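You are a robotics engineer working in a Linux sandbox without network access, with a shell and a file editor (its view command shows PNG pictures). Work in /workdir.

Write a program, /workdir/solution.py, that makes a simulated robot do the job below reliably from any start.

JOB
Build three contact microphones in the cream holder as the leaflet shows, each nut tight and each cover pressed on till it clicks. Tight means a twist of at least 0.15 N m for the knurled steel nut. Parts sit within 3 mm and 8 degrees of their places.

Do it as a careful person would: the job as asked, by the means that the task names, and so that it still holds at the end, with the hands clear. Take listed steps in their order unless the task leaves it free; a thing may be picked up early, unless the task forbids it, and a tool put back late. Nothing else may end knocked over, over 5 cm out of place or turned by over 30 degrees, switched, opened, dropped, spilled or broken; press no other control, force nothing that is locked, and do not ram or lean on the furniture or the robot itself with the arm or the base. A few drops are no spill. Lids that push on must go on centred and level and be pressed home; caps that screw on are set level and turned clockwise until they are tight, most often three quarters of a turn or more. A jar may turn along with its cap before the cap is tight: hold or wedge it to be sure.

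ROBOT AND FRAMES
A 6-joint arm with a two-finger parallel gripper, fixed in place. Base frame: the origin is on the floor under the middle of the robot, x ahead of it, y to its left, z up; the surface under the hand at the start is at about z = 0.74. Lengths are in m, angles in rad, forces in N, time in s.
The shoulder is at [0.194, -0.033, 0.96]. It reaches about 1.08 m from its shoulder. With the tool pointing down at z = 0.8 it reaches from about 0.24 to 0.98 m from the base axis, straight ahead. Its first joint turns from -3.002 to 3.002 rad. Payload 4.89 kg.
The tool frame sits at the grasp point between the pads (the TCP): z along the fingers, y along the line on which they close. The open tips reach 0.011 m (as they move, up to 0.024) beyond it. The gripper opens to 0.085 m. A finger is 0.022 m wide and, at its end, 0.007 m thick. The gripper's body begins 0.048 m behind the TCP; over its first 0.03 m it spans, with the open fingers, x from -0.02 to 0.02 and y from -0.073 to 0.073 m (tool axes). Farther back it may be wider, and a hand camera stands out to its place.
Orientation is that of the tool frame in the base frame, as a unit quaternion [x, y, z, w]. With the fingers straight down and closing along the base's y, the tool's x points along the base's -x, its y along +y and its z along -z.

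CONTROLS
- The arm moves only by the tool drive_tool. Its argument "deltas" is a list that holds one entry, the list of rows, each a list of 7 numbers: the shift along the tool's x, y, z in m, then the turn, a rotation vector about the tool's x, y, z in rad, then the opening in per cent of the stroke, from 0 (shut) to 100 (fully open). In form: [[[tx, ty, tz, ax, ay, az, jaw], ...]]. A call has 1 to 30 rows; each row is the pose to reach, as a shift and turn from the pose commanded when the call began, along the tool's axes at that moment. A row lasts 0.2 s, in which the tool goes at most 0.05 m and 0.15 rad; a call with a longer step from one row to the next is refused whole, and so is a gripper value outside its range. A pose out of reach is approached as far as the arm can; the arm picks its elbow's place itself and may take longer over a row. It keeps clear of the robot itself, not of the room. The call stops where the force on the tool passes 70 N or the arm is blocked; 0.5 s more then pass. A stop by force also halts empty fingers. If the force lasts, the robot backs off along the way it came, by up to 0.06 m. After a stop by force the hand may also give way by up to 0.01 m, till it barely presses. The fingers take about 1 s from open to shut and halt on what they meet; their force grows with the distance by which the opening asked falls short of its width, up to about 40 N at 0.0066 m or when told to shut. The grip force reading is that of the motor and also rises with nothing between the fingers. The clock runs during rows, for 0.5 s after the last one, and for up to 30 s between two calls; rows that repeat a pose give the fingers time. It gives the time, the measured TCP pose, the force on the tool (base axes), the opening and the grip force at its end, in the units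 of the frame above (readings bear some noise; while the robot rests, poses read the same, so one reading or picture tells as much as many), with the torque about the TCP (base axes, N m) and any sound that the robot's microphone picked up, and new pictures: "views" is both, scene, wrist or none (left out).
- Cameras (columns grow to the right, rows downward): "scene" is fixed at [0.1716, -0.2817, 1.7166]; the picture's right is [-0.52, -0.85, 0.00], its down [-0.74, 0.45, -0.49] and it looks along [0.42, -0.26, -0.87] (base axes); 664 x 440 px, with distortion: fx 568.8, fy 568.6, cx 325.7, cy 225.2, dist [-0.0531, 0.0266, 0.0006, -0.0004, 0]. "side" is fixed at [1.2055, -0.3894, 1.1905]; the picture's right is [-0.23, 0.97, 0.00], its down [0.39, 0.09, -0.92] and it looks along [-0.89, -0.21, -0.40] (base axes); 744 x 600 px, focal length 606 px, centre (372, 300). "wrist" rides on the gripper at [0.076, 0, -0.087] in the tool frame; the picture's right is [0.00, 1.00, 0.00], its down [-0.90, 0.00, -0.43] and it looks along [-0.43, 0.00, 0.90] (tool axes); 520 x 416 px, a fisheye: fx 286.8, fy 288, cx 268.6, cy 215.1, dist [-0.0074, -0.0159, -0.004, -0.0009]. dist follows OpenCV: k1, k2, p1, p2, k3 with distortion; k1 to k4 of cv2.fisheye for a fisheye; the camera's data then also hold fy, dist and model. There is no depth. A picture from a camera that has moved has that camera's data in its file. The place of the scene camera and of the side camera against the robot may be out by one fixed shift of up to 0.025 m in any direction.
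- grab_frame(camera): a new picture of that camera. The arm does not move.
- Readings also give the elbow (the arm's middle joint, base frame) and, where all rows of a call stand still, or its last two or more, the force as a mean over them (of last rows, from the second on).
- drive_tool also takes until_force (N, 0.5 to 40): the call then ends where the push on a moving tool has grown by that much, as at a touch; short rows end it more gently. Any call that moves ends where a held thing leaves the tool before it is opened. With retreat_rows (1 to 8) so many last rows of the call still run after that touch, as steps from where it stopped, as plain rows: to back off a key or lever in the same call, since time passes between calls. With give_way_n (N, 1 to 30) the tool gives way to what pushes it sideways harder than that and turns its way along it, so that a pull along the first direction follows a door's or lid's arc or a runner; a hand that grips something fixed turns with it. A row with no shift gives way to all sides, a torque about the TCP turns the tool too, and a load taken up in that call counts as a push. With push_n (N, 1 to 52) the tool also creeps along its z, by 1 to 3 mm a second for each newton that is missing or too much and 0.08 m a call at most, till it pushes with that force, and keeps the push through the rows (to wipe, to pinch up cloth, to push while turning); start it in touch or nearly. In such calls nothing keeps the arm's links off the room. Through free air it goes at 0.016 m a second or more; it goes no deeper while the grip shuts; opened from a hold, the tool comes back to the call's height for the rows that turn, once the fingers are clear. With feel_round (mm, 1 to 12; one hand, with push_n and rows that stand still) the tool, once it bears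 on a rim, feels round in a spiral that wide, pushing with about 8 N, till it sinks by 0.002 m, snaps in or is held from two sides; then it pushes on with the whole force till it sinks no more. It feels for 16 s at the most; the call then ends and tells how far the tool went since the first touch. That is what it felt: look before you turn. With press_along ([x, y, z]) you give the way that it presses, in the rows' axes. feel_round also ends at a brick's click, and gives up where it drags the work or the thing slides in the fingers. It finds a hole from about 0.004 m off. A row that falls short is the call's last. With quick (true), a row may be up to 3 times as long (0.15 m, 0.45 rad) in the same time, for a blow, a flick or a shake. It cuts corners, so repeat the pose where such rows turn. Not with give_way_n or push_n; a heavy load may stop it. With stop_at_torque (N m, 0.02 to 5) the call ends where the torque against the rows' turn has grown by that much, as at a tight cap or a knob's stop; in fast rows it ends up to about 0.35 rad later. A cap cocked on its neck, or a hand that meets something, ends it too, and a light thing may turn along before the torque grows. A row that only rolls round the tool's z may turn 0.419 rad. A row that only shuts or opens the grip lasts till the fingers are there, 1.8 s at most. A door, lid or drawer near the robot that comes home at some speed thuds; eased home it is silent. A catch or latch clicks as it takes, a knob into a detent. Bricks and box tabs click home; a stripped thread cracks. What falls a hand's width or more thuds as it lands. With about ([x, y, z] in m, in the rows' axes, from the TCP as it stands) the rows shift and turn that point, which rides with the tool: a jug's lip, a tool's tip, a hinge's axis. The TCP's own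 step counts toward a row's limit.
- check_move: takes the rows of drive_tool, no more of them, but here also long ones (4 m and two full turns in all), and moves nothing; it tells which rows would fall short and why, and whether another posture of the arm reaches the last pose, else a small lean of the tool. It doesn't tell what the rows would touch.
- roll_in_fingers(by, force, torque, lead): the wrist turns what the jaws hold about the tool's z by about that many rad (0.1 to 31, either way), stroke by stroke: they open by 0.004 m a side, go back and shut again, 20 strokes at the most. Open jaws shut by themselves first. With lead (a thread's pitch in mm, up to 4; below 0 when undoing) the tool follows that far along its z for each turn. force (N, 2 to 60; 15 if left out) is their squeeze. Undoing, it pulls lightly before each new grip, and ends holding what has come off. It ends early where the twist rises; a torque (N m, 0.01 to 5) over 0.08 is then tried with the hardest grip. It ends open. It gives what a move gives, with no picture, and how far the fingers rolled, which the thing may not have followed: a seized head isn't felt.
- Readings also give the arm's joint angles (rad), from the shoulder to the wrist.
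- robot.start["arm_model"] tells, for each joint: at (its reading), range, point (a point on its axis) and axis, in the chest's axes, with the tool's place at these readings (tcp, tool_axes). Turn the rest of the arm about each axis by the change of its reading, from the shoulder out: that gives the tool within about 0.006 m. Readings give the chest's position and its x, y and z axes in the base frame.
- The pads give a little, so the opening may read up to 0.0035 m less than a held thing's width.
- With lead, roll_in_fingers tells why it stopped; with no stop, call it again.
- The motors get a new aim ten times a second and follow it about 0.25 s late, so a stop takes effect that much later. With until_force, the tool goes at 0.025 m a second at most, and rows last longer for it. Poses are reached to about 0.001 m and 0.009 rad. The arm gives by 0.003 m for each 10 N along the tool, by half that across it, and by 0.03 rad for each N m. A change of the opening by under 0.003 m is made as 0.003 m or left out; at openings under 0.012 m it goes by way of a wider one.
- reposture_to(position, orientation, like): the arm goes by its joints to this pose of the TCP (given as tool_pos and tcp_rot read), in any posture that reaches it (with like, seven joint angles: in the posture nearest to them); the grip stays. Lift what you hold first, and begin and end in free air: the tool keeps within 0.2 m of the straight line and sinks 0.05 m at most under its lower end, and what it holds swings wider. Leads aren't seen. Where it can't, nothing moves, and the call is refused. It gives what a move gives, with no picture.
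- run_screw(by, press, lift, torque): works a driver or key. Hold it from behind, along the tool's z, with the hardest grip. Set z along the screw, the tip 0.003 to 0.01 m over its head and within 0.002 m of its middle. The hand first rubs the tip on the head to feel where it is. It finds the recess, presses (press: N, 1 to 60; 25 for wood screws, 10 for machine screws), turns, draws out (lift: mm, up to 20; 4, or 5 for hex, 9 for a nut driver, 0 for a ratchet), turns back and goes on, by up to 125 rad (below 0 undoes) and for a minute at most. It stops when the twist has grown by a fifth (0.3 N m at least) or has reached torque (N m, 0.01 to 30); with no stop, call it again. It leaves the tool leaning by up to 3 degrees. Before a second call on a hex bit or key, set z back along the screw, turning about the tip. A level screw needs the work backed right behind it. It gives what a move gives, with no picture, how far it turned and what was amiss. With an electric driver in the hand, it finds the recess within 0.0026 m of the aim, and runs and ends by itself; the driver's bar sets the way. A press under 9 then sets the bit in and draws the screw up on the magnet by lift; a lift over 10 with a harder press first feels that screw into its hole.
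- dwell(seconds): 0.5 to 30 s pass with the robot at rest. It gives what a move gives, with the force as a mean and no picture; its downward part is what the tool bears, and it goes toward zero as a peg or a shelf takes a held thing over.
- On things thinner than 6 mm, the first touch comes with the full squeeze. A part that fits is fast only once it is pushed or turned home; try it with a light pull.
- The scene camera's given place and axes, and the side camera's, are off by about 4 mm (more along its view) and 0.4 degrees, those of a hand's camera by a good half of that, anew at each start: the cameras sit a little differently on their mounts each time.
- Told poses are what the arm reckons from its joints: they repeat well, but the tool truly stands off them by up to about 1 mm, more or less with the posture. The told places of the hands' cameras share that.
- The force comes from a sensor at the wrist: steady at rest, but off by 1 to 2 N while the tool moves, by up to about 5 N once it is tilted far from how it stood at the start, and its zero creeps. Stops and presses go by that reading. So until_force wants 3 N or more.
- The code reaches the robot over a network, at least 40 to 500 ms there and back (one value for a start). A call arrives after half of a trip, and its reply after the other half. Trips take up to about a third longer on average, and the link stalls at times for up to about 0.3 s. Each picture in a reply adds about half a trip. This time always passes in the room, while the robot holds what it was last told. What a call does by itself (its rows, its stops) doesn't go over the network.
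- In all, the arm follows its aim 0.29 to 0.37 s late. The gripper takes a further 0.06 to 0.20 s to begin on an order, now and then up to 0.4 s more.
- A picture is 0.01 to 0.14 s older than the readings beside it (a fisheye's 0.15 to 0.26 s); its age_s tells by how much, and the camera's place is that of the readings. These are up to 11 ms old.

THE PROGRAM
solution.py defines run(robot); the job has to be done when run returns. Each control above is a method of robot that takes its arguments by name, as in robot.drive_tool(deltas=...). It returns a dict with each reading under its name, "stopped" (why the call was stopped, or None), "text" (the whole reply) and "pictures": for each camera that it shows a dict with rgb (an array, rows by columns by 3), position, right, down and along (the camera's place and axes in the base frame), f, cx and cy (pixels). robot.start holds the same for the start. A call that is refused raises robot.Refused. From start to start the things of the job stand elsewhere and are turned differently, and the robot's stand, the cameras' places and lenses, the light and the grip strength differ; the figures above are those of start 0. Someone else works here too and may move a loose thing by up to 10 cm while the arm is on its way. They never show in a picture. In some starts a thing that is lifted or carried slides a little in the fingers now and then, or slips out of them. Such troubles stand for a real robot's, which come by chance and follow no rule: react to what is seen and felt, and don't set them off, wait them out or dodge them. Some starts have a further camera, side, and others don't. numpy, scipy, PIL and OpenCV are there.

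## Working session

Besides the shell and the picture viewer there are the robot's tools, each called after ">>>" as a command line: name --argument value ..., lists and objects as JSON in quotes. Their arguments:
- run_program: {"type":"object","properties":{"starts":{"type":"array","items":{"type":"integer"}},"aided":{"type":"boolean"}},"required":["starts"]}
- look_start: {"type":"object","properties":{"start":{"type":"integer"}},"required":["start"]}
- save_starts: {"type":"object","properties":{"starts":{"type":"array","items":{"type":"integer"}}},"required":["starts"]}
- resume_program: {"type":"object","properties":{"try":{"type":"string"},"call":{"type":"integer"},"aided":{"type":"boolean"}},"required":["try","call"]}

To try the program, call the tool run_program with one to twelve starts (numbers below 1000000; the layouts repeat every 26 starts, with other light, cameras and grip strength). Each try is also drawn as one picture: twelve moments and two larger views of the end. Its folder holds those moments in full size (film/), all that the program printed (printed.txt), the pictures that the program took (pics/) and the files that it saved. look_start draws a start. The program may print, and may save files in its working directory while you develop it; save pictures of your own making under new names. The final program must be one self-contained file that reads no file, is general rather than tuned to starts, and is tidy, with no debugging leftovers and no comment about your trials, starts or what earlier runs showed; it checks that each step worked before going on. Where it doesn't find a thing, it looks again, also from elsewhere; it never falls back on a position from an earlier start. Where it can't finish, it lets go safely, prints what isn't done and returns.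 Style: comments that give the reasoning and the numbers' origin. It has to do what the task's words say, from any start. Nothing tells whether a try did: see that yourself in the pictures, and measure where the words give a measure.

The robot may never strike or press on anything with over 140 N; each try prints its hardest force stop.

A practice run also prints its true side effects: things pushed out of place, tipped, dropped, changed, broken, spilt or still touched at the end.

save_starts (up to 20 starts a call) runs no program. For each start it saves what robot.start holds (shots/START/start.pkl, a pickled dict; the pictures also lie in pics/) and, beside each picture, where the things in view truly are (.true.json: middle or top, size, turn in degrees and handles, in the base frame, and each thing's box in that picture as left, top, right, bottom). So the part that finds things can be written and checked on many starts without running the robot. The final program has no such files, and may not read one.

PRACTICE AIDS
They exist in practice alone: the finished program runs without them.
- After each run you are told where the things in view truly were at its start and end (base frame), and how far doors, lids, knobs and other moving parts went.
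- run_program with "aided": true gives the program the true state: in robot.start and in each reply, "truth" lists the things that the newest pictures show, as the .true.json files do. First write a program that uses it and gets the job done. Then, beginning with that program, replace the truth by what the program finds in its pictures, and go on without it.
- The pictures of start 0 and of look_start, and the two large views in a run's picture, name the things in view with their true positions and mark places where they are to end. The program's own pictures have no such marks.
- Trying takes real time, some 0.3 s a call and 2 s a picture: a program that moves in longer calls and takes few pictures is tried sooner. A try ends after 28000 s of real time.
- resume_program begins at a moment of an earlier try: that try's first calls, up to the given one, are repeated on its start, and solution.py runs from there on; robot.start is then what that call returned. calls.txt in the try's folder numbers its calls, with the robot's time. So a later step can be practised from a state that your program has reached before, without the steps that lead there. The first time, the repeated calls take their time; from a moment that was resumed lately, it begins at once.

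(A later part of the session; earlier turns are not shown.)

View /workdir/runs/026_start208015/film.png

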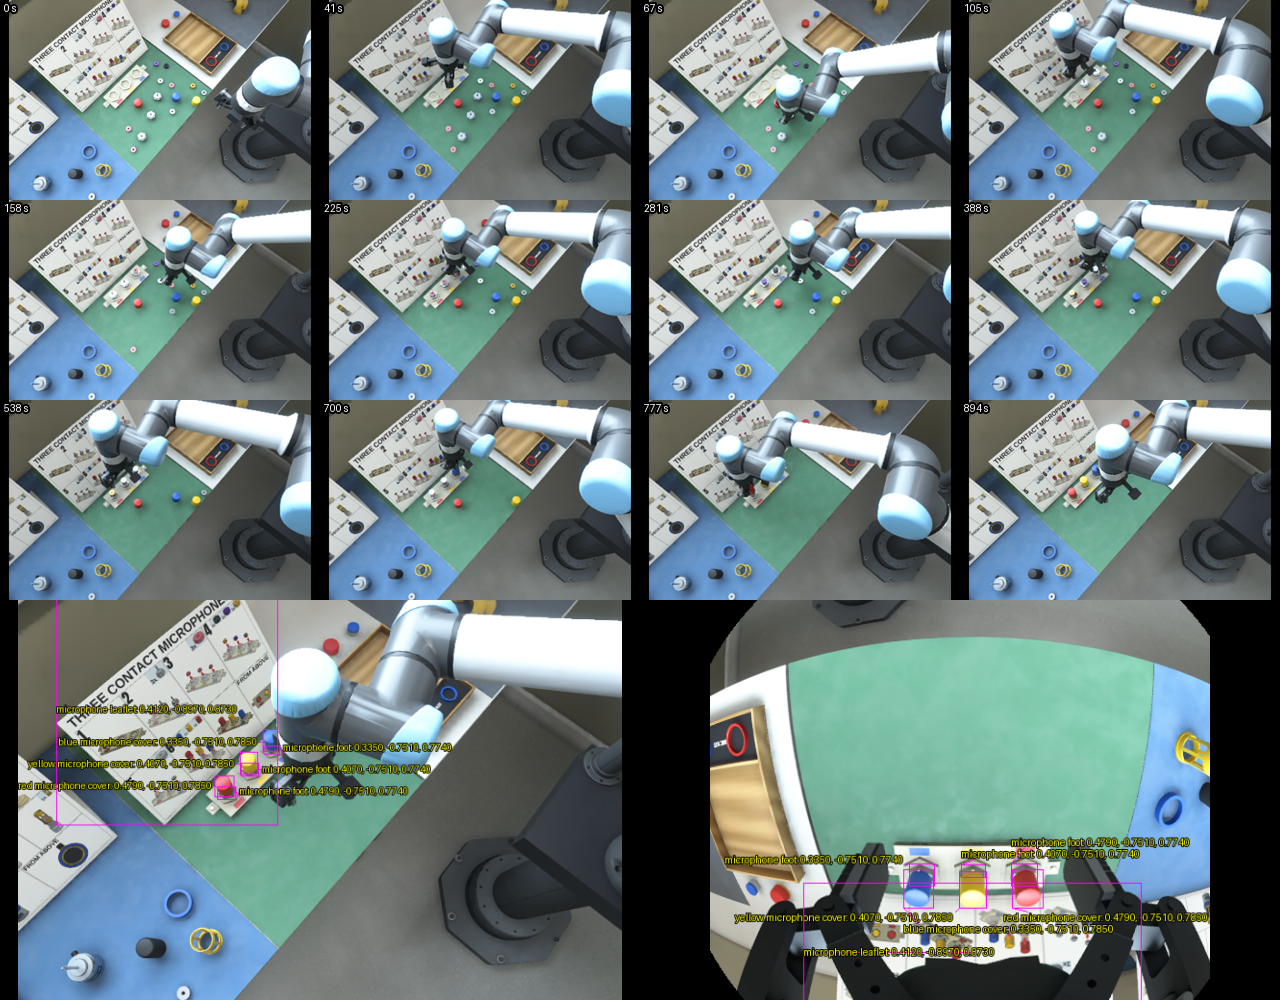

